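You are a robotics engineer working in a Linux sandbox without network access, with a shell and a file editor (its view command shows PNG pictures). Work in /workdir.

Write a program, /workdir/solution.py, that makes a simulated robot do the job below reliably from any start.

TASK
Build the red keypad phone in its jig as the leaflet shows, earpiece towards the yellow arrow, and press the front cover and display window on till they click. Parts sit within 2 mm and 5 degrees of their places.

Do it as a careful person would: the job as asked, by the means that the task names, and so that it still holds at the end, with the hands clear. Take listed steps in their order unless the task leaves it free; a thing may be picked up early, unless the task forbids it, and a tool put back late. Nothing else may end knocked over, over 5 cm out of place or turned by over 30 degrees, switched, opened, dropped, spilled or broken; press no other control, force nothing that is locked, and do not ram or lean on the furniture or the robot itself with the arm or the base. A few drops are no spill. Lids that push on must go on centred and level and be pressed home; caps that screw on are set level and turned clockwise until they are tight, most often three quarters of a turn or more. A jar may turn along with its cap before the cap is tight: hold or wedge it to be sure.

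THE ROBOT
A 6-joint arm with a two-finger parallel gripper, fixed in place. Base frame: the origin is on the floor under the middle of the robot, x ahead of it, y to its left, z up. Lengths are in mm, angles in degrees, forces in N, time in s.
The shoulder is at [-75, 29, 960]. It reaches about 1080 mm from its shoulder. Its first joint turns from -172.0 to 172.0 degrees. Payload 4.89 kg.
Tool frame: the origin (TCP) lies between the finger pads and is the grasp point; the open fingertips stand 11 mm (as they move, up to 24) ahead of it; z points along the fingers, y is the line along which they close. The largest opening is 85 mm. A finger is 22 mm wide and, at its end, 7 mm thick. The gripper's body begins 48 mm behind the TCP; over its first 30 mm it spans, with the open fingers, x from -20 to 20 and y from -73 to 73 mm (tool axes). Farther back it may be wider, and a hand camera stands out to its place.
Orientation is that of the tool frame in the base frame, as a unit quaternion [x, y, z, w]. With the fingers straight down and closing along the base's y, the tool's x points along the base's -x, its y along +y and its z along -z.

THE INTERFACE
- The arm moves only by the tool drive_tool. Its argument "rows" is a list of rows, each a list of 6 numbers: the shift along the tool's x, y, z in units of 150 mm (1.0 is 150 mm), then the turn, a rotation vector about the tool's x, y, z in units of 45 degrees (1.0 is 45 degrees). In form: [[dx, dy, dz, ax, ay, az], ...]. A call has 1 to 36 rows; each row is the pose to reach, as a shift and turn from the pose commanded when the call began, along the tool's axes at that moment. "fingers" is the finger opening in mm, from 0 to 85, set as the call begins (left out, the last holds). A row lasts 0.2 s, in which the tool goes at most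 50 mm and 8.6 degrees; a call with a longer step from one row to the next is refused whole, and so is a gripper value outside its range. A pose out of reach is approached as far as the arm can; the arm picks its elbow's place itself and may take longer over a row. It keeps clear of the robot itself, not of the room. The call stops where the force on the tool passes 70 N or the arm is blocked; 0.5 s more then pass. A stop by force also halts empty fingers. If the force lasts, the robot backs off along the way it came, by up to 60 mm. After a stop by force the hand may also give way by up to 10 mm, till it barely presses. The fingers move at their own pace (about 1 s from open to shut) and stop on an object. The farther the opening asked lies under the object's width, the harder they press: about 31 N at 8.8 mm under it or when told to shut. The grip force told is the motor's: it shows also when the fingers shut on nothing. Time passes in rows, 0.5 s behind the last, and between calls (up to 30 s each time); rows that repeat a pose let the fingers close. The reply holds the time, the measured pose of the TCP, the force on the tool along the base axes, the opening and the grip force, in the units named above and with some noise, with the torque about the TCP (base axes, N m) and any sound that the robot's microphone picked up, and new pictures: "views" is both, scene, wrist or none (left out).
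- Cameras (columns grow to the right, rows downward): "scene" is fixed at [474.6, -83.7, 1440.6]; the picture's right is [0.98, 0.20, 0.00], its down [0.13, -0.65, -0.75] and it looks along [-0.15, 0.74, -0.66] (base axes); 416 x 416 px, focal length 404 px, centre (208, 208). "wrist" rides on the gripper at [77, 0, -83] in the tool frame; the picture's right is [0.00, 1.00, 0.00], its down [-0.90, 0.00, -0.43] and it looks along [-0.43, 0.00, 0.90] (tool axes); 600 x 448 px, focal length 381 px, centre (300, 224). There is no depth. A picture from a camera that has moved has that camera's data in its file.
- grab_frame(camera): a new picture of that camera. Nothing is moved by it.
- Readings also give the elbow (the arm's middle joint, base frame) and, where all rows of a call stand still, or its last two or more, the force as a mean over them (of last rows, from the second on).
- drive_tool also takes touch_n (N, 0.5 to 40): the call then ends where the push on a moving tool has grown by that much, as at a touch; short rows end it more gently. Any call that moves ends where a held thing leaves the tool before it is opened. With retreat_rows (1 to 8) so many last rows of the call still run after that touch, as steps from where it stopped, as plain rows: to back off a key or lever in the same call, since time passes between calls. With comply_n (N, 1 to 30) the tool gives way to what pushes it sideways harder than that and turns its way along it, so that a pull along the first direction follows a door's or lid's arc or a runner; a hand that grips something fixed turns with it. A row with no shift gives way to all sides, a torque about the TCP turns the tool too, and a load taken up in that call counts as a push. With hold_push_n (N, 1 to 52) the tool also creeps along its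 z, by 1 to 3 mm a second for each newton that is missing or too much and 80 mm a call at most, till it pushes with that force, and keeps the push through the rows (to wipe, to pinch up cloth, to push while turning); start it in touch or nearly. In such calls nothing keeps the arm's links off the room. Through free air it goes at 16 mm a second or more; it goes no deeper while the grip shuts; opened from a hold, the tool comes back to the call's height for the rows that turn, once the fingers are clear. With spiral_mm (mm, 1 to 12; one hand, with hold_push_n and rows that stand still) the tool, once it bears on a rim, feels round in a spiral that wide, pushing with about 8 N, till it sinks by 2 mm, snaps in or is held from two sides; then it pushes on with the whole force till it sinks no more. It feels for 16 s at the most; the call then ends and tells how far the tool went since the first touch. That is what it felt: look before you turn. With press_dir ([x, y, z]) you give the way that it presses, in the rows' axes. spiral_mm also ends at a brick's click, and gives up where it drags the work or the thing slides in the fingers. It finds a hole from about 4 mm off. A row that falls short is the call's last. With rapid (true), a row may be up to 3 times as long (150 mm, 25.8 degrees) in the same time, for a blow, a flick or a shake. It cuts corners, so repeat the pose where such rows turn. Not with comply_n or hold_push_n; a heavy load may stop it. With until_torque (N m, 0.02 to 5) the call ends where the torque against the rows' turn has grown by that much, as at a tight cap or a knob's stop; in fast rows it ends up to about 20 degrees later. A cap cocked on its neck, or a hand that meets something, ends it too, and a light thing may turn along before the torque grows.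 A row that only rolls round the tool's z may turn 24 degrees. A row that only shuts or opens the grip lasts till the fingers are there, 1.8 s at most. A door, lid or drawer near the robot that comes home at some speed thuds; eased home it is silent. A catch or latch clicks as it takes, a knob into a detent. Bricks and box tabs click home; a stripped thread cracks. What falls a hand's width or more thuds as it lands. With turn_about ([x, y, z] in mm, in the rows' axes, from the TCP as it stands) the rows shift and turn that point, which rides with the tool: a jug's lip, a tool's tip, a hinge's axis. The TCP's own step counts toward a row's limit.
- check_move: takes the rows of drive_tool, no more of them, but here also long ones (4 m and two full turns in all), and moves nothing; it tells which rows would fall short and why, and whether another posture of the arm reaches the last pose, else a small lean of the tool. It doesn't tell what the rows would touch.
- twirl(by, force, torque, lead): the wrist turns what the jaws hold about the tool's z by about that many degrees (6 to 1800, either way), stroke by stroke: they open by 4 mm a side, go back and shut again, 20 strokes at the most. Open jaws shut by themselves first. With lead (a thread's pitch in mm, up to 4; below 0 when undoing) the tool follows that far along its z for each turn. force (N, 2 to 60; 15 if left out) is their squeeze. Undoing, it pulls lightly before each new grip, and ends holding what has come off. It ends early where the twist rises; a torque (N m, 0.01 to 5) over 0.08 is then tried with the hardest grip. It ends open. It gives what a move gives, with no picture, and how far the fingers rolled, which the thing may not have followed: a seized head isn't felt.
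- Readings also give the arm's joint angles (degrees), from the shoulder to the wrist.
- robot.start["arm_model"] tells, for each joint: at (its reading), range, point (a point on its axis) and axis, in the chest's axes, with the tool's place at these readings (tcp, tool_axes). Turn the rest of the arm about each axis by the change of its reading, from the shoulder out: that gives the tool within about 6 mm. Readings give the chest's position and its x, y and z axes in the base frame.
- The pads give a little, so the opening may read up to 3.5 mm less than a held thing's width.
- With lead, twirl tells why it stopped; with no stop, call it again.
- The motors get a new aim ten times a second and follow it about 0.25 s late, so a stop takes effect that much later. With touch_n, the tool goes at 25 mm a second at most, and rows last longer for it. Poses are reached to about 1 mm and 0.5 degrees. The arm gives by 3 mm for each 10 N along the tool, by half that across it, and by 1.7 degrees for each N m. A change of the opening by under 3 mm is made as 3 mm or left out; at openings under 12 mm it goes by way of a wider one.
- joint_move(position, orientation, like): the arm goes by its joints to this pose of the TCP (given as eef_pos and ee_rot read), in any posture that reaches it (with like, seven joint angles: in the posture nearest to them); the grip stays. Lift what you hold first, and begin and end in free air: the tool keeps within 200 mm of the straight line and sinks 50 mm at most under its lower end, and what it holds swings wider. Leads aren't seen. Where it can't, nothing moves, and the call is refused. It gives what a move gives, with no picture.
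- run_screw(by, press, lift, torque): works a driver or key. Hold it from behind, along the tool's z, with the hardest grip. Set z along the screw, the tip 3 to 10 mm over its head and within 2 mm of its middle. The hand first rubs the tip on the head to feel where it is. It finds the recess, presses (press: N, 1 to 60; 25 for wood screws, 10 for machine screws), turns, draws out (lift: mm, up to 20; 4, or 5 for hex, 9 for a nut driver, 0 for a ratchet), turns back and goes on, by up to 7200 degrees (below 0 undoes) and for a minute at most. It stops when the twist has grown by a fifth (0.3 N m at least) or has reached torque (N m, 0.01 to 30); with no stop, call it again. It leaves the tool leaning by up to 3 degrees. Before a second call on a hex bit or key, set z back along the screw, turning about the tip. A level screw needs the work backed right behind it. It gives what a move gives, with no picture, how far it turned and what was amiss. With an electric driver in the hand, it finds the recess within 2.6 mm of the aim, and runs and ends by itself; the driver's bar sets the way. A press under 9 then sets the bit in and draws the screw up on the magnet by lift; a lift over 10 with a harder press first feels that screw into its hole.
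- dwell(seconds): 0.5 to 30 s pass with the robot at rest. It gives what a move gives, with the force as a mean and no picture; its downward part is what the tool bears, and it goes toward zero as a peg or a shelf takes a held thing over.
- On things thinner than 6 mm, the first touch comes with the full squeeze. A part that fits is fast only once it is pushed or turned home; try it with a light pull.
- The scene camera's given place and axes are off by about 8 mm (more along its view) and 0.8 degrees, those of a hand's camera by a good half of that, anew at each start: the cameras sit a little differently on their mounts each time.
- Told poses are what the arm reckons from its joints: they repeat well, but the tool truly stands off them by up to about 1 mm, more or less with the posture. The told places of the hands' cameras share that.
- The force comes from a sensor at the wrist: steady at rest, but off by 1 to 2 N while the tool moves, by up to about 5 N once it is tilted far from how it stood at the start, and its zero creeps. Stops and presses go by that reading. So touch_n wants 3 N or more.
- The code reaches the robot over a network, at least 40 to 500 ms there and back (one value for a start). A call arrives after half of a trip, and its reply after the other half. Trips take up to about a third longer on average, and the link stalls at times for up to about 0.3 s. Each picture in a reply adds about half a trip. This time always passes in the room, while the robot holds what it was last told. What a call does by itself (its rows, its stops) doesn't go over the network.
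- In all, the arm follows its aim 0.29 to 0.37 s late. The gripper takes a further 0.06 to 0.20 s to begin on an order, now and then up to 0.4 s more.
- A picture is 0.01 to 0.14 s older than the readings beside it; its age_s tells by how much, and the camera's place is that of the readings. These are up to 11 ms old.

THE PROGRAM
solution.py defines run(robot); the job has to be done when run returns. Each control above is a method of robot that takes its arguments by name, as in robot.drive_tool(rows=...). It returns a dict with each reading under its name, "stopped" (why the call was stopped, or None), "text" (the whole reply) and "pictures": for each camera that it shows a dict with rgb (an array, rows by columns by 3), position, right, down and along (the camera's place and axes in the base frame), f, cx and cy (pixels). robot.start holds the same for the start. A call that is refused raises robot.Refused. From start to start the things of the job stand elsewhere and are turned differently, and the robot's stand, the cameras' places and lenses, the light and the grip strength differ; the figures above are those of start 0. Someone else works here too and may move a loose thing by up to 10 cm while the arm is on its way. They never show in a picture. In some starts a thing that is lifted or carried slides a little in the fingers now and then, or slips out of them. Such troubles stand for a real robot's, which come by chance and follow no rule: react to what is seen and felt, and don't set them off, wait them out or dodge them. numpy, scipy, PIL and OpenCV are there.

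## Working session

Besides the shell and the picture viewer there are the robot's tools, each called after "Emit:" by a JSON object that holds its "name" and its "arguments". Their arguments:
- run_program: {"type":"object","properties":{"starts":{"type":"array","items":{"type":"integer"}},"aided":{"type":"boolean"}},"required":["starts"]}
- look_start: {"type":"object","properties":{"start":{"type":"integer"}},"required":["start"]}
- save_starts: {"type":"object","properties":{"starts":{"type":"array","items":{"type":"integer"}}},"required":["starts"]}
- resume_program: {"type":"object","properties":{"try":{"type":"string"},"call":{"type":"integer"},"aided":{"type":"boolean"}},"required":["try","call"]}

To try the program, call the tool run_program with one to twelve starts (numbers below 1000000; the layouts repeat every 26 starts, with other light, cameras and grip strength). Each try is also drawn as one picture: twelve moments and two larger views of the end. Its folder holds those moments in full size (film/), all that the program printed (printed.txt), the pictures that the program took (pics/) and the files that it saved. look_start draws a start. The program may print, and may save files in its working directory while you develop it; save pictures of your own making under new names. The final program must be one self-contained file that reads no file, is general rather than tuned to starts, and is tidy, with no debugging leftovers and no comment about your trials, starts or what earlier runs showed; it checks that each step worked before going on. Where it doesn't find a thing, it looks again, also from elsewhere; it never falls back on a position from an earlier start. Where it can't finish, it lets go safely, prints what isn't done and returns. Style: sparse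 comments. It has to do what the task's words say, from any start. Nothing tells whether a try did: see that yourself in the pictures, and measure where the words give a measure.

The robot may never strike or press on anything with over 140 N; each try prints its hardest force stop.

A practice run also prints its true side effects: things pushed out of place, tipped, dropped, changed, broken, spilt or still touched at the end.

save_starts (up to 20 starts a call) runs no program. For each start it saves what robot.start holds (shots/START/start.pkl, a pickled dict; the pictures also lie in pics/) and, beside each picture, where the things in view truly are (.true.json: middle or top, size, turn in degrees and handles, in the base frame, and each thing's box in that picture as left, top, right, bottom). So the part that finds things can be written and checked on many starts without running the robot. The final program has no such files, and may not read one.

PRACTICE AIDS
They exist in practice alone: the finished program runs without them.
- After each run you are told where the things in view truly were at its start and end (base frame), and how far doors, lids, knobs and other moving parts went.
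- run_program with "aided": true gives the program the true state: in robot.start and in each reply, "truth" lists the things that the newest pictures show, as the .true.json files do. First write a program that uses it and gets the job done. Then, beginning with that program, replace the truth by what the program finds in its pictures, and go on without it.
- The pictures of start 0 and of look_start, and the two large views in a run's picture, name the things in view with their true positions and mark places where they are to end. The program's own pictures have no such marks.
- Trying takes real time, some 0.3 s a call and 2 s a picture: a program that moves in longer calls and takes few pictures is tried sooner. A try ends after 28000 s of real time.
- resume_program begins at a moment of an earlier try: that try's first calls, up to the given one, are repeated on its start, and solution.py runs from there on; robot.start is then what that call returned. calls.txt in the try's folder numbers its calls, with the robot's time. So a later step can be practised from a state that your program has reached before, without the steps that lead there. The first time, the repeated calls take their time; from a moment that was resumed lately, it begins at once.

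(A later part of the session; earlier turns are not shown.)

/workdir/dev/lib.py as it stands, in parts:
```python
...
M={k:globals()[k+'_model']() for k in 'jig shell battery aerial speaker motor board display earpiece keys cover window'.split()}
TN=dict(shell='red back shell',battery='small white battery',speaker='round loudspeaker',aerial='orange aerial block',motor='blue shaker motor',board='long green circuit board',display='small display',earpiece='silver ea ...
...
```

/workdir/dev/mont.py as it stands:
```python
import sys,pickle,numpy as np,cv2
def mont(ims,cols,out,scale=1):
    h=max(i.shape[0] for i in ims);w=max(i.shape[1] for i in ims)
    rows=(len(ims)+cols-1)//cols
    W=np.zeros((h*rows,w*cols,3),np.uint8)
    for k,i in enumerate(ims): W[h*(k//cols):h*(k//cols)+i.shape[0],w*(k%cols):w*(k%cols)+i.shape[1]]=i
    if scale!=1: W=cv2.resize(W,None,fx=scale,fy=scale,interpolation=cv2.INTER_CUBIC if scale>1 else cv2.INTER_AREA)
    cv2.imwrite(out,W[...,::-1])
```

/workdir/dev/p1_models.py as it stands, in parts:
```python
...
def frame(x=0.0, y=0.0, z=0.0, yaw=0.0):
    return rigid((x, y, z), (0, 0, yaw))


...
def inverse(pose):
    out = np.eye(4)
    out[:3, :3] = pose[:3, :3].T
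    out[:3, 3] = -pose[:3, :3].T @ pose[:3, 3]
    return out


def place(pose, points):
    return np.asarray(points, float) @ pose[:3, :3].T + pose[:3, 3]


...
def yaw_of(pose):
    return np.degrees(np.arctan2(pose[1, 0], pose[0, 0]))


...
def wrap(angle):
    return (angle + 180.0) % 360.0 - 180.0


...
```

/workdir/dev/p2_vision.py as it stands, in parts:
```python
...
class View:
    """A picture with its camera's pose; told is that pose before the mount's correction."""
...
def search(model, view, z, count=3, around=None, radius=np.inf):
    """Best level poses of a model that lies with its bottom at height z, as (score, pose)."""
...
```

```bash
cd /workdir; cat dev/p1_models.py
```

```text
"""Builds the keypad phone in its jig, guided by the wrist camera."""
from collections import namedtuple

import cv2
import numpy as np
from scipy.optimize import least_squares
from scipy.spatial.transform import Rotation

# ---------------------------------------------------------------- geometry


def frame(x=0.0, y=0.0, z=0.0, yaw=0.0):
    return rigid((x, y, z), (0, 0, yaw))


def rigid(shift=(0, 0, 0), turn=(0, 0, 0)):
    pose = np.eye(4)
    pose[:3, :3] = Rotation.from_rotvec(turn, degrees=True).as_matrix()
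    pose[:3, 3] = shift
    return pose


def inverse(pose):
    out = np.eye(4)
    out[:3, :3] = pose[:3, :3].T
    out[:3, 3] = -pose[:3, :3].T @ pose[:3, 3]
    return out


def place(pose, points):
    return np.asarray(points, float) @ pose[:3, :3].T + pose[:3, 3]


def shifted(pose, shift):
    return rigid(shift) @ pose


def twist(pose):
    """Shift (mm) and rotation vector (degrees) of a pose."""
    return np.r_[pose[:3, 3], Rotation.from_matrix(pose[:3, :3]).as_rotvec(degrees=True)]


def adjoint(pose):
    """Carries a small twist from a pose's own axes to its parent's."""
    axes = pose[:3, :3]
    return np.block([[axes, np.radians(np.cross(pose[:3, 3], axes.T).T)], [np.zeros((3, 3)), axes]])


def yaw_of(pose):
    return np.degrees(np.arctan2(pose[1, 0], pose[0, 0]))


def tilt_of(pose):
    return np.degrees(np.arccos(np.clip(pose[2, 2], -1, 1)))


def wrap(angle):
    return (angle + 180.0) % 360.0 - 180.0


def norm(vector):
    return float(np.linalg.norm(vector))


def rect(width, length, x=0.0, y=0.0, radius=0.0):
    points = []
    for k, (sx, sy) in enumerate(((1, 1), (-1, 1), (-1, -1), (1, -1))):
        for a in np.radians(90 * k + np.linspace(0, 90, 6 if radius else 1)):
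            points.append((x + sx * (width / 2 - radius) + radius * np.cos(a),
                           y + sy * (length / 2 - radius) + radius * np.sin(a)))
    return np.array(points)


def disc(radius, x=0.0, y=0.0, sides=24):
    a = np.linspace(0, 2 * np.pi, sides, endpoint=False)
    return np.c_[x + radius * np.cos(a), y + radius * np.sin(a)]


# ------------------------------------------------------------------ models

COLOURS = dict(red=(170, 50, 48), green=(48, 120, 66), orange=(205, 105, 36), blue=(48, 88, 165),
               yellow=(215, 165, 45), white=(215, 213, 212), silver=(165, 162, 158), dark=(48, 48, 50))
BRIGHTNESS = dict(white=(150, 255), silver=(115, 255), dark=(0, 75))


class Model:
    """A thing as edges, convex blocks and coloured patches; origin mid-bottom, y to the earpiece."""

    def __init__(self, name, size, period=360):
        self.name, self.size, self.period = name, np.array(size, float), period
        self.ends, self.steps, self.upper, self.blocks, self.patches = [], [], [], [], []

    def edge(self, outline, z, step=(0, 0, 0), upper=True, closed=True):
        """step is the change of colour from the right of the edge to its left, where it is known."""
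        corners = np.c_[outline, np.full(len(outline), z)]
        for a, b in list(zip(corners, np.roll(corners, -1, 0)))[:None if closed else -1]:
            cuts = np.linspace(a, b, int(np.ceil(norm(b - a) / (2.5 + self.size.max() / 40))) + 1)
            for piece in zip(cuts, cuts[1:]):
                self.ends.append(piece)
                self.steps.append(np.array(step) / max(norm(step), 1e-9))
                self.upper.append(upper)

    def block(self, outline, low, high):
        side = np.roll(outline, -1, 0) - outline
        out = np.c_[side[:, 1], -side[:, 0]] / np.linalg.norm(side, axis=1, keepdims=True)
        normals = np.r_[np.c_[out, np.zeros(len(out))], [[0, 0, 1], [0, 0, -1]]]
        self.blocks.append((normals, np.r_[(out * outline).sum(1), high, -low], outline))

    def patch(self, outline, z, colour, on=None):
        self.patches.append((outline, z, colour))
        if on:
            self.edge(outline, z, np.subtract(COLOURS[colour], COLOURS[on]))

    def body(self, outline, low, high, colour, bevel=0.0):
        self.block(outline, low + bevel, high - bevel)
        self.patch(outline, high, colour)
        self.edge(outline, high - bevel)
        self.edge(outline, low + bevel, upper=False)

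    def fence(self, width, length, x, y, low, high, thick):
        for s in (-1, 1):
            self.block(rect(thick, length, x + s * (width - thick) / 2, y), low, high)
            self.block(rect(width, thick, x, y + s * (length - thick) / 2), low, high)

    def finish(self):
        self.ends, self.steps, self.upper = map(np.array, (self.ends, self.steps, self.upper))
        scale = 4
        half = np.ceil(self.size[:2] / 2 + 2)
        index = np.full((2 * scale * half[::-1]).astype(int), 255, np.uint8)
        for k, (outline, _, colour) in enumerate(self.patches):
            cv2.fillPoly(index, [np.round((outline + half) * scale).astype(np.int32)], k if colour else 255)
        spots, self.tints = [], []
        for tint in COLOURS:
            mask = np.isin(index, [k for k, p in enumerate(self.patches) if p[2] == tint])
            rows, cols = np.nonzero(cv2.erode(mask.astype(np.uint8), np.ones((3, 3))))
            count = min(len(rows), int(np.clip(len(rows) ** 0.5 / 5, 4, 30)))
            for i in np.random.default_rng(0).choice(len(rows), count, replace=False):
                spots.append((cols[i] / scale - half[0], rows[i] / scale - half[1],
                              self.patches[index[rows[i], cols[i]]][1]))
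                self.tints.append(tint)
        self.spots = np.array(spots)
        return self


ARROW = np.array([(-11, 72.5), (11, 72.5), (0, 82.5)])


def jig_model():
    m = Model('jig', (99, 169, 4))
    m.block(rect(99, 169), -12, -0.55)
    m.patch(rect(99, 169, radius=6), 0, 'white')
    m.edge(rect(99.3, 169.3, radius=6), -0.55)
    darker = np.subtract(COLOURS['dark'], COLOURS['white'])
    for sx in (-1, 1):
        for sy in (-1, 1):
            for w, l, x, y in ((8, 30, 31.5, 56.5), (15.3, 8, 19.85, 67.5)):
                m.block(rect(w - 0.4, l - 0.4, sx * x, sy * y), 0, 2.5)
                m.patch(rect(w, l, sx * x, sy * y), 2, 'dark')
            m.block(rect(5.6, 29.8, sx * 32.6, sy * 56.5), 0, 4.7)
            m.block(rect(17.6, 5.6, sx * 21, sy * 68.6), 0, 4.7)
            for z, line in ((0, ((35.4, 71.3), (12.2, 71.3), (12.2, 63.6), (27.6, 63.6), (27.6, 41.6),
                                 (35.4, 41.6), (35.4, 71.3))),
                            (4.7, ((29.8, 41.6), (35.4, 41.6), (35.4, 71.4), (12.2, 71.4), (12.2, 65.8)))):
                m.edge((np.array(line) * (sx, sy))[::sx * sy], z, darker, closed=False)
    m.patch(ARROW, 1.5, 'yellow')
    return m.finish()


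def shell_model():
    m = Model('back shell', (54, 126, 8))
    m.patch(rect(54, 126, radius=9), 4, 'red')
    m.edge(rect(53.9, 125.9, radius=9), 7.7)
    m.edge(rect(53.7, 125.8, radius=9), 0.25, upper=False)
    m.edge(rect(49.7, 121.7, radius=6.85), 7.9, (-1, -0.3, -0.3))
    m.block(rect(53.6, 125.7, radius=9), 0, 2)
    m.fence(53.6, 125.7, 0, 0, 0, 7.7, 1.95)
    for w, l, x, y in ((36, 52, 0, -14), (26, 11, 5, -51), (9, 16, 14, 29)):
        m.fence(w + 3.7, l + 3.7, x, y, 2, 4.7, 1.5)
        m.edge(rect(w + 3.7, l + 3.7, x, y), 4.7)
    m.edge(disc(11.85, -9, 29), 4.7)
    m.block(disc(11.85, -9, 29, 12), 2, 4.4)
    for r, x, y in ((2, 18, 50), (2, 22.2, -34), (3, -17, 52), (3, -17, -52)):
        m.block(disc(r, x, y, 8), 2, 8)
        m.edge(disc(r, x, y, 10), 8, (1, 0.3, 0.3))
    for y in (-52, 52):
        m.block(disc(1.4, -17, y, 6), 8, 13)
    return m.finish()


def battery_model():
    m = Model('battery', (36, 52, 5.4))
    m.body(rect(36, 51.7, 0, -0.15), 0, 5.4, 'white', 0.1)
    m.patch(rect(34.8, 4.7, 0, 23.3), 5.4, 'dark')
    m.edge(np.array([(-17, 20.6), (3, 20.6)]), 5.4, (-1, -1, -1), closed=False)
    for x in (5, 9, 13):
        m.patch(rect(2.4, 4, x, 23.4), 5.4, None)
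    return m.finish()


def aerial_model():
    m = Model('aerial block', (26, 11, 5.4), 180)
    m.body(rect(25.8, 11), 0, 5.5, 'orange', 0.3)
    for x in range(-10, 11, 4):
        m.patch(rect(1.7, 8, x), 5.55, None)
        m.edge(rect(1.7, 8, x), 5.55)
    return m.finish()


def speaker_model():
    m = Model('loudspeaker', (20, 20, 5.4), 0)
    m.block(disc(10), 0, 5.4)
    m.edge(disc(10), 0, upper=False)
    m.patch(disc(9.3), 5.5, 'silver', 'dark')
    m.patch(disc(7.6), 5.5, 'dark', 'silver')
    return m.finish()


def motor_model():
    m = Model('shaker motor', (9, 16, 5.4), 180)
    m.body(rect(8.9, 15.8), 0, 5.5, 'blue', 0.3)
    m.patch(rect(4.8, 10), 5.55, 'silver', 'blue')
    return m.finish()


def board_model():
    m = Model('circuit board', (48, 119, 4))
    m.body(rect(48, 119, radius=6), 0, 1.5, 'green')
    m.patch(rect(45.7, 47.7, 0, -23.5), 2.5, 'white')
    for w, l, x, y, tint in ((42, 44, 0, -23.5, 'white'), (38, 40, 0, 23.5, 'silver'), (15.6, 8, 2.1, 52.4, 'dark')):
        m.fence(w + 3.7, l + 3.7, x, y, 1.5, 4, 1.5)
        m.edge(rect(w + 3.7, l + 3.7, x, y), 4, np.subtract(COLOURS[tint], COLOURS['green']))
    m.patch(rect(19.3, 11.7, 2.1, 52.4), 4, None)
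    for row in range(5):
        for x in (-13, 0, 13):
            m.edge(disc(3.05, x, -39.4 + 8.05 * row, 8), 1.6, (-1, -1, -1))
    return m.finish()


def display_model():
    m = Model('display', (38, 40, 4))
    m.body(rect(37.8, 39.9), 0, 4, 'silver', 0.05)
    m.patch(rect(34.9, 33.2, 0, 2.05), 4.15, 'dark', 'silver')
    m.patch(rect(23.9, 3.9, 0, -17.55), 4.15, 'orange', 'silver')
    return m.finish()


def earpiece_model():
    m = Model('earpiece', (16, 8, 4), 180)
    m.body(rect(15.5, 7.8), 0, 4, 'silver', 0.15)
    m.patch(rect(11.9, 3.95), 4.25, 'dark', 'silver')
    return m.finish()


def keys_model():
    m = Model('key mat', (42, 44, 7.6))
    m.block(rect(41.4, 43.6), 0, 1.8)
    m.edge(rect(41.7, 43.8), 1.8)
    m.edge(rect(41.4, 43.8), 0, upper=False)
    m.block(rect(38.4, 40.4), 1.8, 7.2)
    for row in range(5):
        for x, top in ((-13.2, 'green'), (0, None), (13.2, 'red')):
            key = rect(12, 7.15, x, -16.7 + 8.35 * row)
            m.patch(key, 7.2, top if row == 4 else 'dark')
            m.edge(key, 7.2)
            if row < 4:
                m.patch(rect(5, 7, x, -16.7 + 8.35 * row), 7.2, None)
    return m.finish()


def cover_model():
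    m = Model('front cover', (54, 126, 8.7))
    m.patch(rect(54, 126, radius=9), 8.7, 'red')
    m.edge(rect(54.1, 126.1, radius=9), 8.5)
    m.edge(rect(53.6, 125.8, radius=9), 0.2, upper=False)
    m.fence(53.6, 125.8, 0, 0, 0.2, 8.5, 2)
    for w, l, x, y in ((54, 21.2, 0, 52.4), (54, 7.5, 0, 1.4), (54, 18.4, 0, -53.8),
                       (6.9, 126, 23.55, 0), (6.9, 126, -23.55, 0)):
        m.block(rect(w, l, x, y), 7.1, 8.5)
    for opening in (rect(34.4, 36.6, 0, 23.5), rect(40.2, 42.2, 0, -23.5)):
        m.patch(opening, 8.7, None)
        m.edge(opening, 8.55)
        m.edge(opening, 7.1, upper=False)
    m.patch(rect(14, 2, 0, 52.4), 8.7, None)
    m.edge(rect(14, 2, 0, 52.4), 8.7, (-1, 0, 0))
    m.patch(rect(32, 8, 0, -53), 8.7, None)
    return m.finish()


def window_model():
    m = Model('display window', (40, 42, 3), 180)
    m.fence(40, 42, 0, 0, 1.6, 3, 3.5)
    m.patch(rect(40, 42, radius=1.5), 3, 'dark')
    m.patch(rect(33, 35), 3, None)
    m.edge(rect(40, 42, radius=1.5), 3)
    m.edge(rect(40, 42, radius=1.5), 1.6, upper=False)
    m.edge(rect(33, 34.9), 3.1)
    return m.finish()


def finger_reach(opening):
    """How far the fingertips stand ahead of the TCP; they swing on 57 mm links."""
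    return np.sqrt(57.15 ** 2 - (opening / 2 - 5) ** 2) - 32.75


def finger_model(opening):
    m = Model('fingers', (22, 85, 60))
    tip = finger_reach(opening)
    for s in (-1, 1):
        m.block(rect(22.6, 7.6, 0, s * (opening / 2 + 3.5)), tip - 38, tip)
        m.block(rect(18, 13, 0, s * (opening / 2 + 9)), tip - 40, tip - 9)
        m.block(rect(30, 26, 0, s * (opening / 2 + 13)), tip - 70, tip - 33)
        m.block(rect(40, 60, 0, s * (opening / 2 + 42)), tip - 90, tip - 45)
    return m
```

```bash
cd /workdir; cat dev/p2_vision.py; cat dev/p3_hand.py; cat dev/dbg.py; cat dev/e3.py; cat dev/lib.py
```

```text
# ------------------------------------------------------------------ vision

CAMERA_ON_TOOL = rigid((76.9, 0, -83.1), (0, -25.47, 0)) @ frame(yaw=90)
Fit = namedtuple('Fit', 'pose support colour seen stiffness')
LYING = (30, 30, 6, 1.5, 1.5, 30)
FREE = (30, 30, 30, 30, 30, 30)


class View:
    """A picture with its camera's pose; told is that pose before the mount's correction."""

    def __init__(self, picture, mount=np.eye(4), opening=None):
        axes = np.c_[picture['right'], picture['down'], picture['along']]
        self.told = rigid(picture['position'], Rotation.from_matrix(axes).as_rotvec(degrees=True))
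        self.camera = self.told @ mount
        self.tool = self.told @ inverse(CAMERA_ON_TOOL)
        self.fingers = [] if opening is None else [(finger_model(opening), self.tool)]
        self.rgb = picture['rgb'].astype(np.float32)
        self.f, self.centre = picture['f'], np.array([picture['cx'], picture['cy']]) - 0.5

    def project(self, points):
        local = place(inverse(self.camera), points)
        return self.f * local[..., :2] / np.maximum(local[..., 2:], 1.0) + self.centre

    def ground(self, pixels, z):
        rays = np.c_[(np.asarray(pixels) - self.centre) / self.f, np.ones(len(pixels))] @ self.camera[:3, :3].T
        return self.camera[:3, 3] + rays * (z - self.camera[2, 3]) / np.minimum(rays[:, 2:], -0.2)

    def sample(self, pixels, image=None, how=cv2.INTER_CUBIC):
        grid = pixels.reshape(-1, pixels.shape[-2], 2).astype(np.float32)
        out = cv2.remap(self.rgb if image is None else image, grid, None, how, borderMode=cv2.BORDER_REPLICATE)
        return out.reshape(*pixels.shape[:-1], -1)

    def inside(self, pixels, margin=3):
        return ((pixels > margin) & (pixels < np.array(self.rgb.shape[1::-1]) - 1 - margin)).all(-1)

    def visible(self, points, things):
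        free = self.inside(self.project(points))
        for model, pose in things + self.fingers:
            start = place(inverse(pose), points)
            ray = place(inverse(pose), self.camera[:3, 3]) - start
            for normals, limits, _ in model.blocks:
                rate = ray @ normals.T
                rate[np.abs(rate) < 1e-9] = 1e-9
                cross = (limits - 0.04 - start @ normals.T) / rate
                enter = np.where(rate < 0, cross, 0).max(1).clip(0)
                free &= enter >= np.where(rate > 0, cross, 1).min(1)
        return free


def likeness(rgb, tint):
    """How well colours match a named one, from 0 to 1."""
    def hue(colour):
        log = np.log(np.maximum(colour, 0) + 10.0)
        return log[..., 0] - log[..., 1], log[..., 2] - log[..., 1]
    (a, b), (a0, b0) = hue(rgb), hue(np.array(COLOURS[tint], np.float32))
    light = rgb.mean(-1)
    amiss = np.log((light.clip(*BRIGHTNESS.get(tint, (45, 175))) + 25) / (light.clip(0) + 25))
    return np.exp(-0.5 * (((a - a0) ** 2 + (b - b0) ** 2) / (0.15 + 0.22 * np.hypot(a0, b0)) ** 2 + (amiss / 0.2) ** 2))


def edge_field(rgb, blur):
    """Edge strength from 0 to 1 as a vector at twice the angle of the edge's normal."""
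    image = cv2.GaussianBlur(np.sqrt(np.maximum(rgb, 0) + 8.0), (0, 0), blur)
    gx, gy = cv2.Sobel(image, -1, 1, 0, scale=0.125), cv2.Sobel(image, -1, 0, 1, scale=0.125)
    field = np.dstack([(gx * gx - gy * gy).sum(2), 2 * (gx * gy).sum(2)])
    return field / (np.linalg.norm(field, axis=2, keepdims=True) + (0.22 / blur) ** 2)


def search(model, view, z, count=3, around=None, radius=np.inf):
    """Best level poses of a model that lies with its bottom at height z, as (score, pose)."""
    top = z + model.ends[model.upper, 0, 2].mean()
    height = view.camera[2, 3] - top
    step = max(model.size.max() / 80, 0.5, 0.8 * height / view.f)
    rows, cols = view.rgb.shape[:2]
    corners = view.ground([(0, 0), (cols, 0), (0, rows), (cols, rows)], top)[:, :2]
    reach = norm(model.size[:2]) / 2
    middle = view.ground([view.centre], top)[0, :2] if around is None else np.asarray(around)[:2]
    radius = min(radius, 0.85 * height)
    low, high = np.maximum(corners.min(0), middle - radius), np.minimum(corners.max(0), middle + radius)
    if (high - low < 2 * step).any():
        return []
    pad = int(reach / step) + 2
    xs, ys = (np.arange(-pad, int((b - a) / step) + pad) * step + a for a, b in zip(low, high))
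    ground = np.dstack([*np.meshgrid(xs, ys), np.full((len(ys), len(xs)), top)])
    pixels = view.project(ground)
    source = cv2.GaussianBlur(view.rgb, (0, 0), max(0.3, 0.4 * step * view.f / height))
    flat = view.sample(pixels, source, cv2.INTER_LINEAR)
    coarse = ground[::4, ::4]
    seen = view.visible(coarse.reshape(-1, 3), []).reshape(coarse.shape[:2]).astype(np.uint8)
    seen = cv2.erode(np.kron(seen, np.ones((4, 4), np.uint8))[:len(ys), :len(xs)], np.ones((5, 5))) > 0
    field = edge_field(flat, 0.8)
    edges = [np.where(seen, cv2.dilate(field @ np.float32([np.cos(a), np.sin(a)]), np.ones((2, 2))), np.float32(0.3))
             for a in np.arange(12) * np.pi / 6]
    tints = {t: np.where(seen, likeness(flat, t), 0.3).astype(np.float32) for t in set(model.tints)}
    ends = model.ends[model.upper][:, :, :2]
    length = np.linalg.norm(ends[:, 1] - ends[:, 0], axis=1)
    ends = ends[np.searchsorted(np.cumsum(length), (np.arange(70) + 0.5) / 70 * length.sum())]
    bearing = np.degrees(np.arctan2(*(ends[:, 1] - ends[:, 0]).T[::-1])) + 90
    turns = np.arange(0, model.period or 1, np.degrees(1.8 * step / reach))
    shape = (len(ys) - 2 * pad, len(xs) - 2 * pad)
    best, best_turn = np.zeros(shape, np.float32), np.zeros(shape, np.float32)

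    def mean_at(maps, points, turn):
        total = np.zeros(shape, np.float32)
        for image, (i, j) in zip(maps, np.round(points @ frame(yaw=turn)[:2, :2].T / step).astype(int) + pad):
            total += image[j:j + shape[0], i:i + shape[1]]
        return total / len(points)

    for turn in turns:
        score = mean_at([edges[k] for k in np.round((bearing + turn) / 15).astype(int) % 12], ends.mean(1), turn)
        score *= mean_at([tints[t] for t in model.tints], model.spots[:, :2], turn)
        best_turn[score > best] = turn
        best = np.maximum(best, score)
    found = []
    for _ in range(count):
        j, i = np.unravel_index(best.argmax(), shape)
        found.append((float(best[j, i]), frame(xs[i + pad], ys[j + pad], z, best_turn[j, i])))
        cv2.circle(best, (int(i), int(j)), int(model.size[:2].min() / 2 / step), 0, -1)
    return found


def clear_edges(model, pose, view, others):
    """Which edge pieces a view shows, and a weight that is low where another edge runs close by."""
    ends = place(pose, model.ends)
    things = [(model, pose)] + others
    shown = np.flatnonzero(view.visible(ends[:, 0] * 0.85 + ends[:, 1] * 0.15, things)
                           & view.visible(ends[:, 0] * 0.15 + ends[:, 1] * 0.85, things))
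    pixels = view.project(ends[shown])
    run = pixels[:, 1] - pixels[:, 0]
    length = np.linalg.norm(run, axis=1) + 1e-9
    run /= length[:, None]
    gap = pixels.mean(1)[None] - pixels.mean(1)[:, None]
    along = np.abs((gap * run[:, None]).sum(2))
    across = np.abs(gap[..., 0] * run[:, None, 1] - gap[..., 1] * run[:, None, 0])
    close = (np.abs(run @ run.T) > 0.95) & (along < 0.55 * length[:, None]) & (across > 0.4) & (across < 2.5)
    return shown, np.minimum(length, 10) / 10 * np.where(close.any(1), 0.25, 1.0)


def measure(model, pose, view, shown, reach):
    """Per edge piece: how a twist of the pose moves it in the picture, and offsets and merits of edges nearby."""
    ends = place(pose, model.ends[shown])
    pixels = view.project(ends)
    run = pixels[:, 1] - pixels[:, 0]
    normal = np.c_[run[:, 1], -run[:, 0]] / (np.linalg.norm(run, axis=1, keepdims=True) + 1e-9)
    offsets = np.arange(-reach - 1.5, reach + 1.6, 0.5)
    along = pixels[:, :1] + np.linspace(0.12, 0.88, 5)[:, None] * run[:, None]
    profile = view.sample(along[:, :, None] + offsets[:, None] * normal[:, None, None]).mean(1)
    slope = (profile[:, 3:-1] - profile[:, 1:-3]) * 0.5 + (profile[:, 4:] - profile[:, :-4]) * 0.25
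    steps = model.steps[shown]
    contrast = np.where(steps.any(1)[:, None], (slope * steps[:, None]).sum(2), np.linalg.norm(slope, axis=2))
    left, mid, right = contrast[:, :-2], contrast[:, 1:-1], contrast[:, 2:]
    offsets = offsets[3:-3] + (0.25 * (right - left) / np.maximum(2 * mid - left - right, 1e-6)).clip(-0.3, 0.3)
    mid = np.where((mid > left) & (mid >= right) & (mid > 2.5), mid, 0)
    merit = mid / (mid + 6 + 0.15 * mid.max(1, keepdims=True))
    strongest = np.argsort(-merit, axis=1)[:, :2 + int(reach) // 2]
    points = ends.mean(1)
    local = place(inverse(view.camera), points)
    gradient = np.c_[normal, -(normal * local[:, :2]).sum(1) / local[:, 2]] * view.f / local[:, 2:]
    gradient = gradient @ view.camera[:3, :3].T
    rows = np.c_[gradient @ pose[:3, :3], np.radians(np.cross(points - pose[:3, 3], gradient)) @ pose[:3, :3]]
    return rows, np.take_along_axis(offsets, strongest, 1), np.take_along_axis(merit, strongest, 1)


def settle(rows, offsets, merits, prior, pull, starts):
    """From each starting twist, matches pieces to edges and solves, in turn; gives the best twist and its support."""
    steps = starts
    outer = (rows[:, :, None] * rows[:, None]).reshape(-1, 36)
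    for scale in (2.0, 1.5, 1.1, 0.8, 0.7, 0.7)[0 if len(starts) > 1 else 2:]:
        gaps = (offsets[None] - (steps @ rows.T)[..., None]).astype(np.float32)
        closeness = merits.astype(np.float32) * np.exp(-0.5 * (gaps / scale) ** 2)
        pick = closeness.argmax(2)[..., None]
        weight = np.take_along_axis(closeness, pick, 2)[..., 0] / 0.5 ** 2
        gap = np.take_along_axis(gaps, pick, 2)[..., 0]
        stiffness = (weight @ outer).reshape(-1, 6, 6) + np.diag(prior)
        steps = steps + np.linalg.solve(stiffness, ((weight * gap) @ rows + prior * (pull - steps))[..., None])[..., 0]
    best = np.argmax(weight.sum(1) * 0.7 ** 2 - 0.5 * (prior * (steps - pull) ** 2).sum(1))
    return steps[best], weight[best] * 0.5 ** 2, stiffness[best]


def fit(model, pose, views, slack, others=(), reach=2.0, anchor=None):
    """Lays a model's edges on those in the views, up to reach (mm) away; slack ties it to the anchor pose."""
    anchor = pose if anchor is None else anchor
    slack = np.array(slack, float)
    scale = max(view.f / norm(view.camera[:3, 3] - pose[:3, 3]) for view in views)
    arm = np.radians(norm(model.size[:2]) / 2)
    spread = np.minimum(2 * slack, reach * np.array([1, 1, 1, 0.4 / arm, 0.4 / arm, 0.6 / arm]))
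    random = np.random.default_rng(0)
    for share, tries in ((1, 250), (0.35, 30), (0, 1), (0, 1)):
        shown = [(view, *clear_edges(model, pose, view, list(others))) for view in views]
        shown = [entry for entry in shown if len(entry[1]) > 3]
        if not shown:
            return Fit(pose, 0.0, 0.0, 0.0, np.eye(6))
        pixels = round(2.5 + 1.2 * share * reach * scale)
        rows, offsets, merits = map(
            np.concatenate, zip(*[measure(model, pose, view, pieces, pixels) for view, pieces, _ in shown]))
        weight = np.concatenate([entry[2] for entry in shown])
        starts = random.uniform(-1, 1, (tries, 6)) * spread * share
        starts[0] = 0
        step, agreement, stiffness = settle(rows, offsets, merits * weight[:, None], slack ** -2,
                                            twist(inverse(pose) @ anchor), starts)
        pose = pose @ rigid(step[:3], step[3:])
    seen = sum(model.upper[entry[1]].sum() for entry in shown) / model.upper.sum() / len(views)
    return Fit(pose, agreement.sum() / weight.sum(), colour_match(model, pose, views, others), seen, stiffness)


def colour_match(model, pose, views, others=()):
    spots, tints, scores = place(pose, model.spots), np.array(model.tints), []
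    for view in views:
        shown = view.visible(spots, list(others))
        colours = view.sample(view.project(spots)[None])[0]
        for tint in set(tints[shown]):
            scores.extend(likeness(colours[shown & (tints == tint)], tint))
    return float(np.mean(scores)) if scores else 0.0


def calibrate(sightings):
    """The wrist camera's offset from its told place and the pose of a level model, from (view, fit) pairs."""
    first = sightings[0][1].pose
    measured = []
    for view, seen in sightings:
        to_camera = inverse(view.camera) @ seen.pose
        wobble = adjoint(inverse(to_camera))
        spread = np.linalg.inv(seen.stiffness) + wobble @ np.diag((0.12 ** 2,) * 3 + (0.02 ** 2,) * 3) @ wobble.T
        measured.append((view.told, to_camera, np.linalg.cholesky(np.linalg.inv(spread)).T))

    def unpack(x):
        return rigid(x[:3], x[3:6]), frame(*first[:3, 3], yaw_of(first)) @ rigid(x[6:9], x[9:])

    def residuals(x):
        offset, where = unpack(x)
        return np.concatenate([scale @ twist(inverse(told @ offset @ to_camera) @ where)
                               for told, to_camera, scale in measured] + [x[:3] / 6, x[3:6], x[9:11] / 0.1])

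    solution = least_squares(residuals, np.zeros(12), loss='soft_l1', f_scale=2.0)
    return *unpack(solution.x), float(np.sqrt(np.mean(solution.fun ** 2)))


# ------------------------------------------------------------------ motion

FINGERS_DOWN = rigid(turn=(180, 0, 0))


class Trouble(Exception):
    """A step did not work."""


def tool_pose(position, yaw, lean=0.0, roll=0.0):
    """Fingers down with the tool's x along yaw; a lean of 25 degrees points the camera straight down."""
    return frame(*position, yaw) @ FINGERS_DOWN @ rigid(turn=(roll, 0, 0)) @ rigid(turn=(0, lean, 0))


class Hand:
    """Moves the tool through poses in the base frame and keeps track of what was commanded."""

    def __init__(self, robot):
        self.robot = robot
        self.mount = np.eye(4)
        self.axis = np.array(robot.start['arm_model']['point'][0][:2]) + robot.start['chest position'][:2]
        self.note(robot.start)
        self.aim = self.pose

    def note(self, reading):
        self.reading = reading
        self.pose = rigid(reading['eef_pos'], Rotation.from_quat(reading['ee_rot']).as_rotvec(degrees=True))
        self.opening = reading['width']
        self.force = np.array(reading.get('mean force', reading['ft_force']), float)

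    def wrist_at(self, pose):
        """The last joint's angle at a pose, from -180 to 180 degrees."""
        def bearing(p):
            x, y = p[:2, 3] - self.axis
            return np.degrees(np.arctan2(y, x) - np.arcsin(min(1.0, 100 / np.hypot(x, y))))
        swing = wrap(bearing(pose) - bearing(self.aim))
        return wrap(self.reading['joint angles'][-1] + swing - yaw_of(pose) + yaw_of(self.aim))

    def path(self, start, goal, pace):
        """Poses a row apart, eased at both ends, turning the way round that the wrist allows."""
        turn = wrap(yaw_of(goal) - yaw_of(start))
        turn += 360 * round((self.wrist_at(start) - self.wrist_at(goal) - turn) / 360)
        first, last = (frame(yaw=-yaw_of(p)) @ p for p in (start, goal))
        lean = twist(inverse(first) @ last)[3:]
        rows = max(norm(goal[:3, 3] - start[:3, 3]) / pace, np.hypot(turn, norm(lean)) / 7.5)
        speed = np.ones(int(np.ceil(rows + 1e-9)))
        if len(speed) > 2:
            speed = np.r_[0.5, speed[1:], 0.5]
        poses = []
        for t in np.cumsum(speed) / speed.sum():
            pose = frame(yaw=yaw_of(start) + t * turn) @ first @ rigid(turn=t * lean)
            pose[:3, 3] = start[:3, 3] + t * (goal[:3, 3] - start[:3, 3])
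            poses.append(pose)
        return poses

    def rows(self, poses):
        return [(twist(inverse(self.aim) @ p) / (150, 150, 150, 45, 45, 45)).tolist() for p in poses]

    def move(self, *goals, pace=40.0, rest=0, **options):
        """Goes through the goals; gives the reason if the arm was stopped."""
        poses = []
        for goal in goals:
            poses += self.path(poses[-1] if poses else self.aim, goal, pace)
        poses += poses[-1:] * rest
        while poses:
            part, poses = poses[:20], poses[20:]
            start = self.aim
            self.note(self.robot.drive_tool(rows=self.rows(part), **options))
            self.aim = part[-1]
            if self.reading['stopped']:
                line = np.array([p[:3, 3] for p in [start] + part])
                line = np.linspace(line[:-1], line[1:], 40).reshape(-1, 3)
                nearest = line[np.linalg.norm(line - self.pose[:3, 3], axis=1).argmin()]
                self.aim = shifted(self.aim, nearest - self.aim[:3, 3])
                self.resync()
                return self.reading['stopped']
        return None

    def resync(self):
        off = twist(inverse(self.aim) @ self.pose)
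        if norm(off[:3]) > 3 or norm(off[3:]) > 1.2:
            self.aim = self.pose

    def look(self):
        picture = self.robot.grab_frame(camera='wrist')['pictures']['wrist']
        return View(picture, self.mount, self.opening)


import pickle as _pk, time as _time
np.set_printoptions(precision=2, suppress=True, linewidth=220)
def ps(p): return '[%7.2f %7.2f %7.2f | %5.2f %5.2f %7.2f]'%(*p[:3,3],np.degrees(np.arcsin(p[2,1])),-np.degrees(np.arcsin(p[2,0])),yaw_of(p))
def fs(f): return ps(f.pose)+' s%.2f c%.2f v%.2f'%f[1:4]
def run(robot):
    h = Hand(robot); J = jig_model(); db = {}
    sv = View(robot.start['pictures']['scene'])
    c = search(J, sv, 752, 3); print([(round(s, 2), ps(p)) for s, p in c])
    jig = c[0][1]
    def view(t, d, yaw, lean, roll=0):
        T = tool_pose((0, 0, 0), yaw, lean, roll)
        T[:3, 3] = t - place(T @ CAMERA_ON_TOOL, (0, 0, d))
        h.move(T, rest=1)
        pic = robot.grab_frame(camera='wrist')['pictures']['wrist']; db['jig%d' % len(db)] = dict(pic)
        return View(pic, h.mount, h.opening)
    Y = np.degrees(np.arctan2(-jig[1, 3], -jig[0, 3]))
    v = view(jig[:3, 3], 300, Y, 15)
    s, p = search(J, v, 752, 1)[0]; f = fit(J, p, [v], FREE, reach=3); print(s, fs(f))
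    jig = frame(*f.pose[:2, 3], 752, yaw_of(f.pose)); Y = yaw_of(jig) - 90
    if abs(wrap(Y - np.degrees(np.arctan2(-jig[1, 3], -jig[0, 3])))) > 90: Y += 180
    S = [(v, f)]
    for d, yaw, lean, roll in [(170, 0, 0, 0), (190, 0, 25, 0), (180, -80, 0, 0), (190, -80, 25, 0), (180, 80, 0, 0), (190, 80, 25, 0), (190, 0, 15, 20), (190, 0, 15, -20), (190, 0, -15, 0)]:
        v = view(jig[:3, 3], d, Y + yaw, lean, roll)
        f = fit(J, jig, [v], FREE, reach=7); print(fs(f), h.reading['joint angles']); S.append((v, f))
    h.mount, jig, r = calibrate(S); print(twist(h.mount), ps(jig), r)
    T = tool_pose(place(jig, (0, 0, 45)), Y)
    h.move(T, rest=2, fingers=25)
    def rep(tag):
        v = h.look(); f = fit(J, jig, [v], (3, 3, 3, .01, .01, 1), reach=1)
        true = v.tool[:3, 3] - (f.pose[:3, 3] - jig[:3, 3])
        print(tag, 'cmd', h.aim[:3, 3] - T[:3, 3], 'eef', h.pose[:3, 3] - T[:3, 3], 'cam', v.tool[:3, 3] - T[:3, 3], 'seen', true - T[:3, 3], 'rot', twist(inverse(h.aim) @ v.tool)[3:])
    rep('0')
    for ax in range(3):
        for d in (.3, .3, .3, .3, .3, -.3, -.3, -.3, -.3, -.3):
            h.move(shifted(h.aim, np.eye(3)[ax] * d)); rep('xyz'[ax])
    for k in range(3):
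        h.move(shifted(T, (10 * np.cos(2 * k), 10 * np.sin(2 * k), 10))); h.move(shifted(T, (0, 0, 6))); rep('from')
        for dz in (4, 2, 0):
            h.move(shifted(T, (0, 0, dz))); rep('down')
    h.move(shifted(T, (0, 0, -17)), rest=1); print(h.reading['text'])
    h.move(shifted(T, (0, 0, -24)), pace=1, touch_n=3); print(h.reading['text']); print('tip', h.pose[2, 3] - jig[2, 3], finger_reach(h.opening))
    h.move(shifted(T, (0, 0, 60)))
    _pk.dump(db, open('db.pkl', 'wb'))
import sys,pickle,time,glob,json,os
exec(''.join(open(f).read() for f in sorted(glob.glob('/workdir/dev/p[12]_*.py'))))
np.set_printoptions(precision=2,suppress=True,linewidth=200)
sys.path.insert(0,'/workdir/dev')
from mont import mont
M={k:globals()[k+'_model']() for k in 'jig shell battery aerial speaker motor board display earpiece keys cover window'.split()}
TN=dict(shell='red back shell',battery='small white battery',speaker='round loudspeaker',aerial='orange aerial block',motor='blue shaker motor',board='long green circuit board',display='small display',earpiece='silver earpiece',keys='rubber key mat',cover='red front cover',window='display window')
def draw(view,things,S=3,box=None,size=None):
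    im=cv2.resize(view.rgb.clip(0,255).astype(np.uint8),None,fx=S,fy=S,interpolation=cv2.INTER_CUBIC);allp=[]
    for k,(m,p) in enumerate(things):
        sh,w=clear_edges(m,p,view,[t for j,t in enumerate(things) if j!=k])
        px=(view.project(place(p,m.ends))+.5)*S-.5
        if k==0: allp=px.reshape(-1,2)
        for a,b in px[sh]: cv2.line(im,tuple(((a*.75+b*.25)*16).astype(int)),tuple(((a*.25+b*.75)*16).astype(int)),(0,255,255) if k==0 else (255,255,0),1,cv2.LINE_AA,4)
    if box:
        c=(allp.min(0)+allp.max(0))/2;h=int((allp.max(0)-allp.min(0)).max()/2+box*S)
        im=cv2.getRectSubPix(im,(2*h,2*h),(float(round(c[0])),float(round(c[1]))))
        if size: im=cv2.resize(im,(size,size),interpolation=cv2.INTER_AREA if 2*h>size else cv2.INTER_CUBIC)
    return im
def ps(p): return '[%7.2f %7.2f %7.2f | %5.2f %5.2f %7.2f]'%(*p[:3,3],np.degrees(np.arcsin(p[2,1])),-np.degrees(np.arcsin(p[2,0])),yaw_of(p))
def fs(f): return ps(f.pose)+' s%.2f c%.2f v%.2f'%f[1:4]
```

View /workdir/start0/pics/000_scene.png

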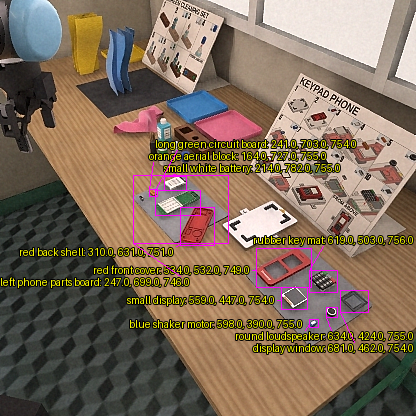

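```bash
cd /workdir; ls shots/0 shots/0/pics pics runs runs/006_start3; cat shots/0/pics/*scene*.true.json | head -80; cat dev/mont.py; cat dev/t1.py
```

```text
pics:
a.png
b.png
scenes.png
wrists.png

runs:
002_start1
004_start0
005_start0
006_start3

runs/006_start3:
calls.txt
db.pkl
film
film.png
pics
printed.txt
solution.py

shots/0:
pics
start.pkl

shots/0/pics:
000_scene.json
000_scene.png
000_scene.true.json
000_wrist.json
000_wrist.png
000_wrist.true.json
{"time_s": 0.0, "things": [{"name": "red back shell", "centre": [310.0, 631.0, 751.0], "size": [54.0, 126.0, 13.0], "yaw": 174.0, "tilt": 0, "foot_top_z": [745.0, 758.0], "box": [180, 207, 214, 245]}, {"name": "small white battery", "centre": [214.0, 782.0, 755.0], "size": [36.0, 52.0, 6.0], "yaw": -42.0, "tilt": 0, "foot_top_z": [752.0, 757.0], "box": [164, 176, 186, 190]}, {"name": "round loudspeaker", "centre": [634.0, 424.0, 755.0], "size": [20.0, 20.0, 6.0], "yaw": -47.0, "tilt": 0, "foot_top_z": [752.0, 757.0], "box": [326, 307, 337, 317]}, {"name": "orange aerial block", "centre": [164.0, 727.0, 755.0], "size": [26.0, 11.0, 6.0], "yaw": -42.0, "tilt": 0, "foot_top_z": [752.0, 757.0], "box": [149, 189, 157, 196]}, {"name": "blue shaker motor", "centre": [598.0, 390.0, 755.0], "size": [9.0, 16.0, 6.0], "yaw": -47.0, "tilt": 0, "foot_top_z": [752.0, 757.0], "box": [309, 319, 318, 327]}, {"name": "long green circuit board", "centre": [241.0, 703.0, 754.0], "size": [48.0, 119.0, 4.0], "yaw": -42.0, "tilt": 0, "foot_top_z": [752.0, 756.0], "box": [155, 190, 200, 215]}, {"name": "small display", "centre": [559.0, 447.0, 754.0], "size": [38.0, 40.0, 4.0], "yaw": -47.0, "tilt": 0, "foot_top_z": [752.0, 756.0], "box": [281, 287, 307, 309]}, {"name": "silver earpiece", "centre": [140.0, 701.0, 754.0], "size": [16.0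, 8.0, 4.0], "yaw": -42.0, "tilt": 0, "foot_top_z": [752.0, 756.0]}, {"name": "rubber key mat", "centre": [619.0, 503.0, 756.0], "size": [42.0, 44.0, 8.0], "yaw": -47.0, "tilt": 0, "foot_top_z": [752.0, 760.0], "box": [309, 270, 337, 292]}, {"name": "red front cover", "centre": [534.0, 532.0, 749.0], "size": [54.0, 126.0, 9.0], "yaw": -47.0, "tilt": 0, "foot_top_z": [745.0, 754.0], "box": [256, 248, 311, 287]}, {"name": "display window", "centre": [681.0, 462.0, 754.0], "size": [40.0, 42.0, 3.0], "yaw": -47.0, "tilt": 0, "foot_top_z": [752.0, 755.0], "box": [340, 290, 368, 312]}, {"name": "left phone parts board", "centre": [247.0, 699.0, 746.0], "size": [220.0, 170.0, 12.0], "yaw": -42.0, "tilt": 0, "foot_top_z": [740.0, 752.0], "box": [133, 175, 228, 243]}]}import sys,pickle,numpy as np,cv2
def mont(ims,cols,out,scale=1):
    h=max(i.shape[0] for i in ims);w=max(i.shape[1] for i in ims)
    rows=(len(ims)+cols-1)//cols
    W=np.zeros((h*rows,w*cols,3),np.uint8)
    for k,i in enumerate(ims): W[h*(k//cols):h*(k//cols)+i.shape[0],w*(k%cols):w*(k%cols)+i.shape[1]]=i
    if scale!=1: W=cv2.resize(W,None,fx=scale,fy=scale,interpolation=cv2.INTER_CUBIC if scale>1 else cv2.INTER_AREA)
    cv2.imwrite(out,W[...,::-1])
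from lib import *
db=pickle.load(open('dev/db0.pkl','rb'))
sights=[]
for i in range(13):
    v=View(db['jig%d'%i],opening=85);t=time.time()
    s,p=search(M['jig'],v,752,1)[0];t1=time.time()
    f=fit(M['jig'],p,[v],FREE,reach=3);print(i,'%.2f'%s,fs(f),'%.2f %.2f'%(t1-t,time.time()-t1));sights.append((v,f)) if i!=7 else sights.append(sights[-1])
for sel in (range(13),(0,4,8,5,9,10,11),(0,5,9,1),(12,0,4,8,5,9)):
    m,p,r=calibrate([sights[i] for i in sel]);print(twist(m),ps(p),r)
m,p,r=calibrate(sights);pickle.dump((m,p),open('dev/cal0.pkl','wb'))
ims=[]
for k,pre,z in [('shell','shell',744.3),('board','pcb',751.3),('cover','cover',744.3),('keys','mat',751.3),('display','mat',751.3),('speaker','right',751.3),('motor','right',751.3),('window','right',751.3),('battery','left',751.3),('aerial','left',751.3),('earpiece','left',751.3)]:
    vs=[View(db[pre+str(i)],m,85) for i in range(4 if pre=='left' else 6)]
    t=time.time();c=search(M[k],vs[1],z,2);t=time.time()-t
    f=fit(M[k],c[0][1],vs,FREE);print(k,'%.2f %.2f %.1fs'%(c[0][0],c[1][0],t),fs(f))
    for v in vs[:4]: print('       ',fs(fit(M[k],f.pose,[v],(30,30,30,1.5,1.5,30))))
    ims.append(draw(vs[1],[(M[k],f.pose)],4,8,440))
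ims.append(draw(View(db['jig1'],m,85),[(M['jig'],p)],2,4,440))
mont(ims,4,'pics/a.png')
```

```bash
cd /workdir; cat > dev/t3.py <<'EOF'
from lib import *
for s in range(26):
    st=pickle.load(open('shots/%d/start.pkl'%s,'rb'))
    v=View(st['pictures']['scene']);t=time.time()
    c=search(M['jig'],v,752,2)
    T={}
    for f in glob.glob('shots/%d/pics/*.true.json'%s):
        for th in json.load(open(f))['things']: T[th['name']]=th
    j=c[0][1]
    if j[:2,1]@j[:2,3]<0: j=j@frame(yaw=180); fl='F'
    else: fl=' '
    out='%2d %.2f %.2f%s jig[%4.0f %4.0f %4.0f] d%4.0f'%(s,c[0][0],c[1][0],fl,j[0,3],j[1,3],yaw_of(j),np.hypot(j[0,3]+75,j[1,3]-29))
    for k,n in [('L','left phone parts board'),('R','right phone parts board'),('sh',TN['shell']),('co',TN['cover'])]:
        if n in T:
            p=place(inverse(j),T[n]['centre']);out+=' | %s %4.0f %4.0f z%3.0f y%4.0f'%(k,p[0],p[1],T[n]['foot_top_z'][0],wrap(T[n]['yaw']-yaw_of(j)))+(' t%d'%T[n]['tilt'] if k=='sh' else '')
        else: out+=' | %s      --          '%k
    print(out, np.round(st['eef_pos']))
EOF
cd /workdir && PYTHONPATH=dev python dev/t3.py
```

```text
Traceback (most recent call last):
  File "/workdir/dev/t3.py", line 1, in <module>
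    from lib import *
  File "/workdir/dev/lib.py", line 2, in <module>
    exec(''.join(open(f).read() for f in sorted(glob.glob('/workdir/dev/p[12]_*.py'))))
    ~~~~^^^^^^^^^^^^^^^^^^^^^^^^^^^^^^^^^^^^^^^^^^^^^^^^^^^^^^^^^^^^^^^^^^^^^^^^^^^^^^^
  File "<string>", line 4, in <module>
ModuleNotFoundError: No module named 'cv2'
```

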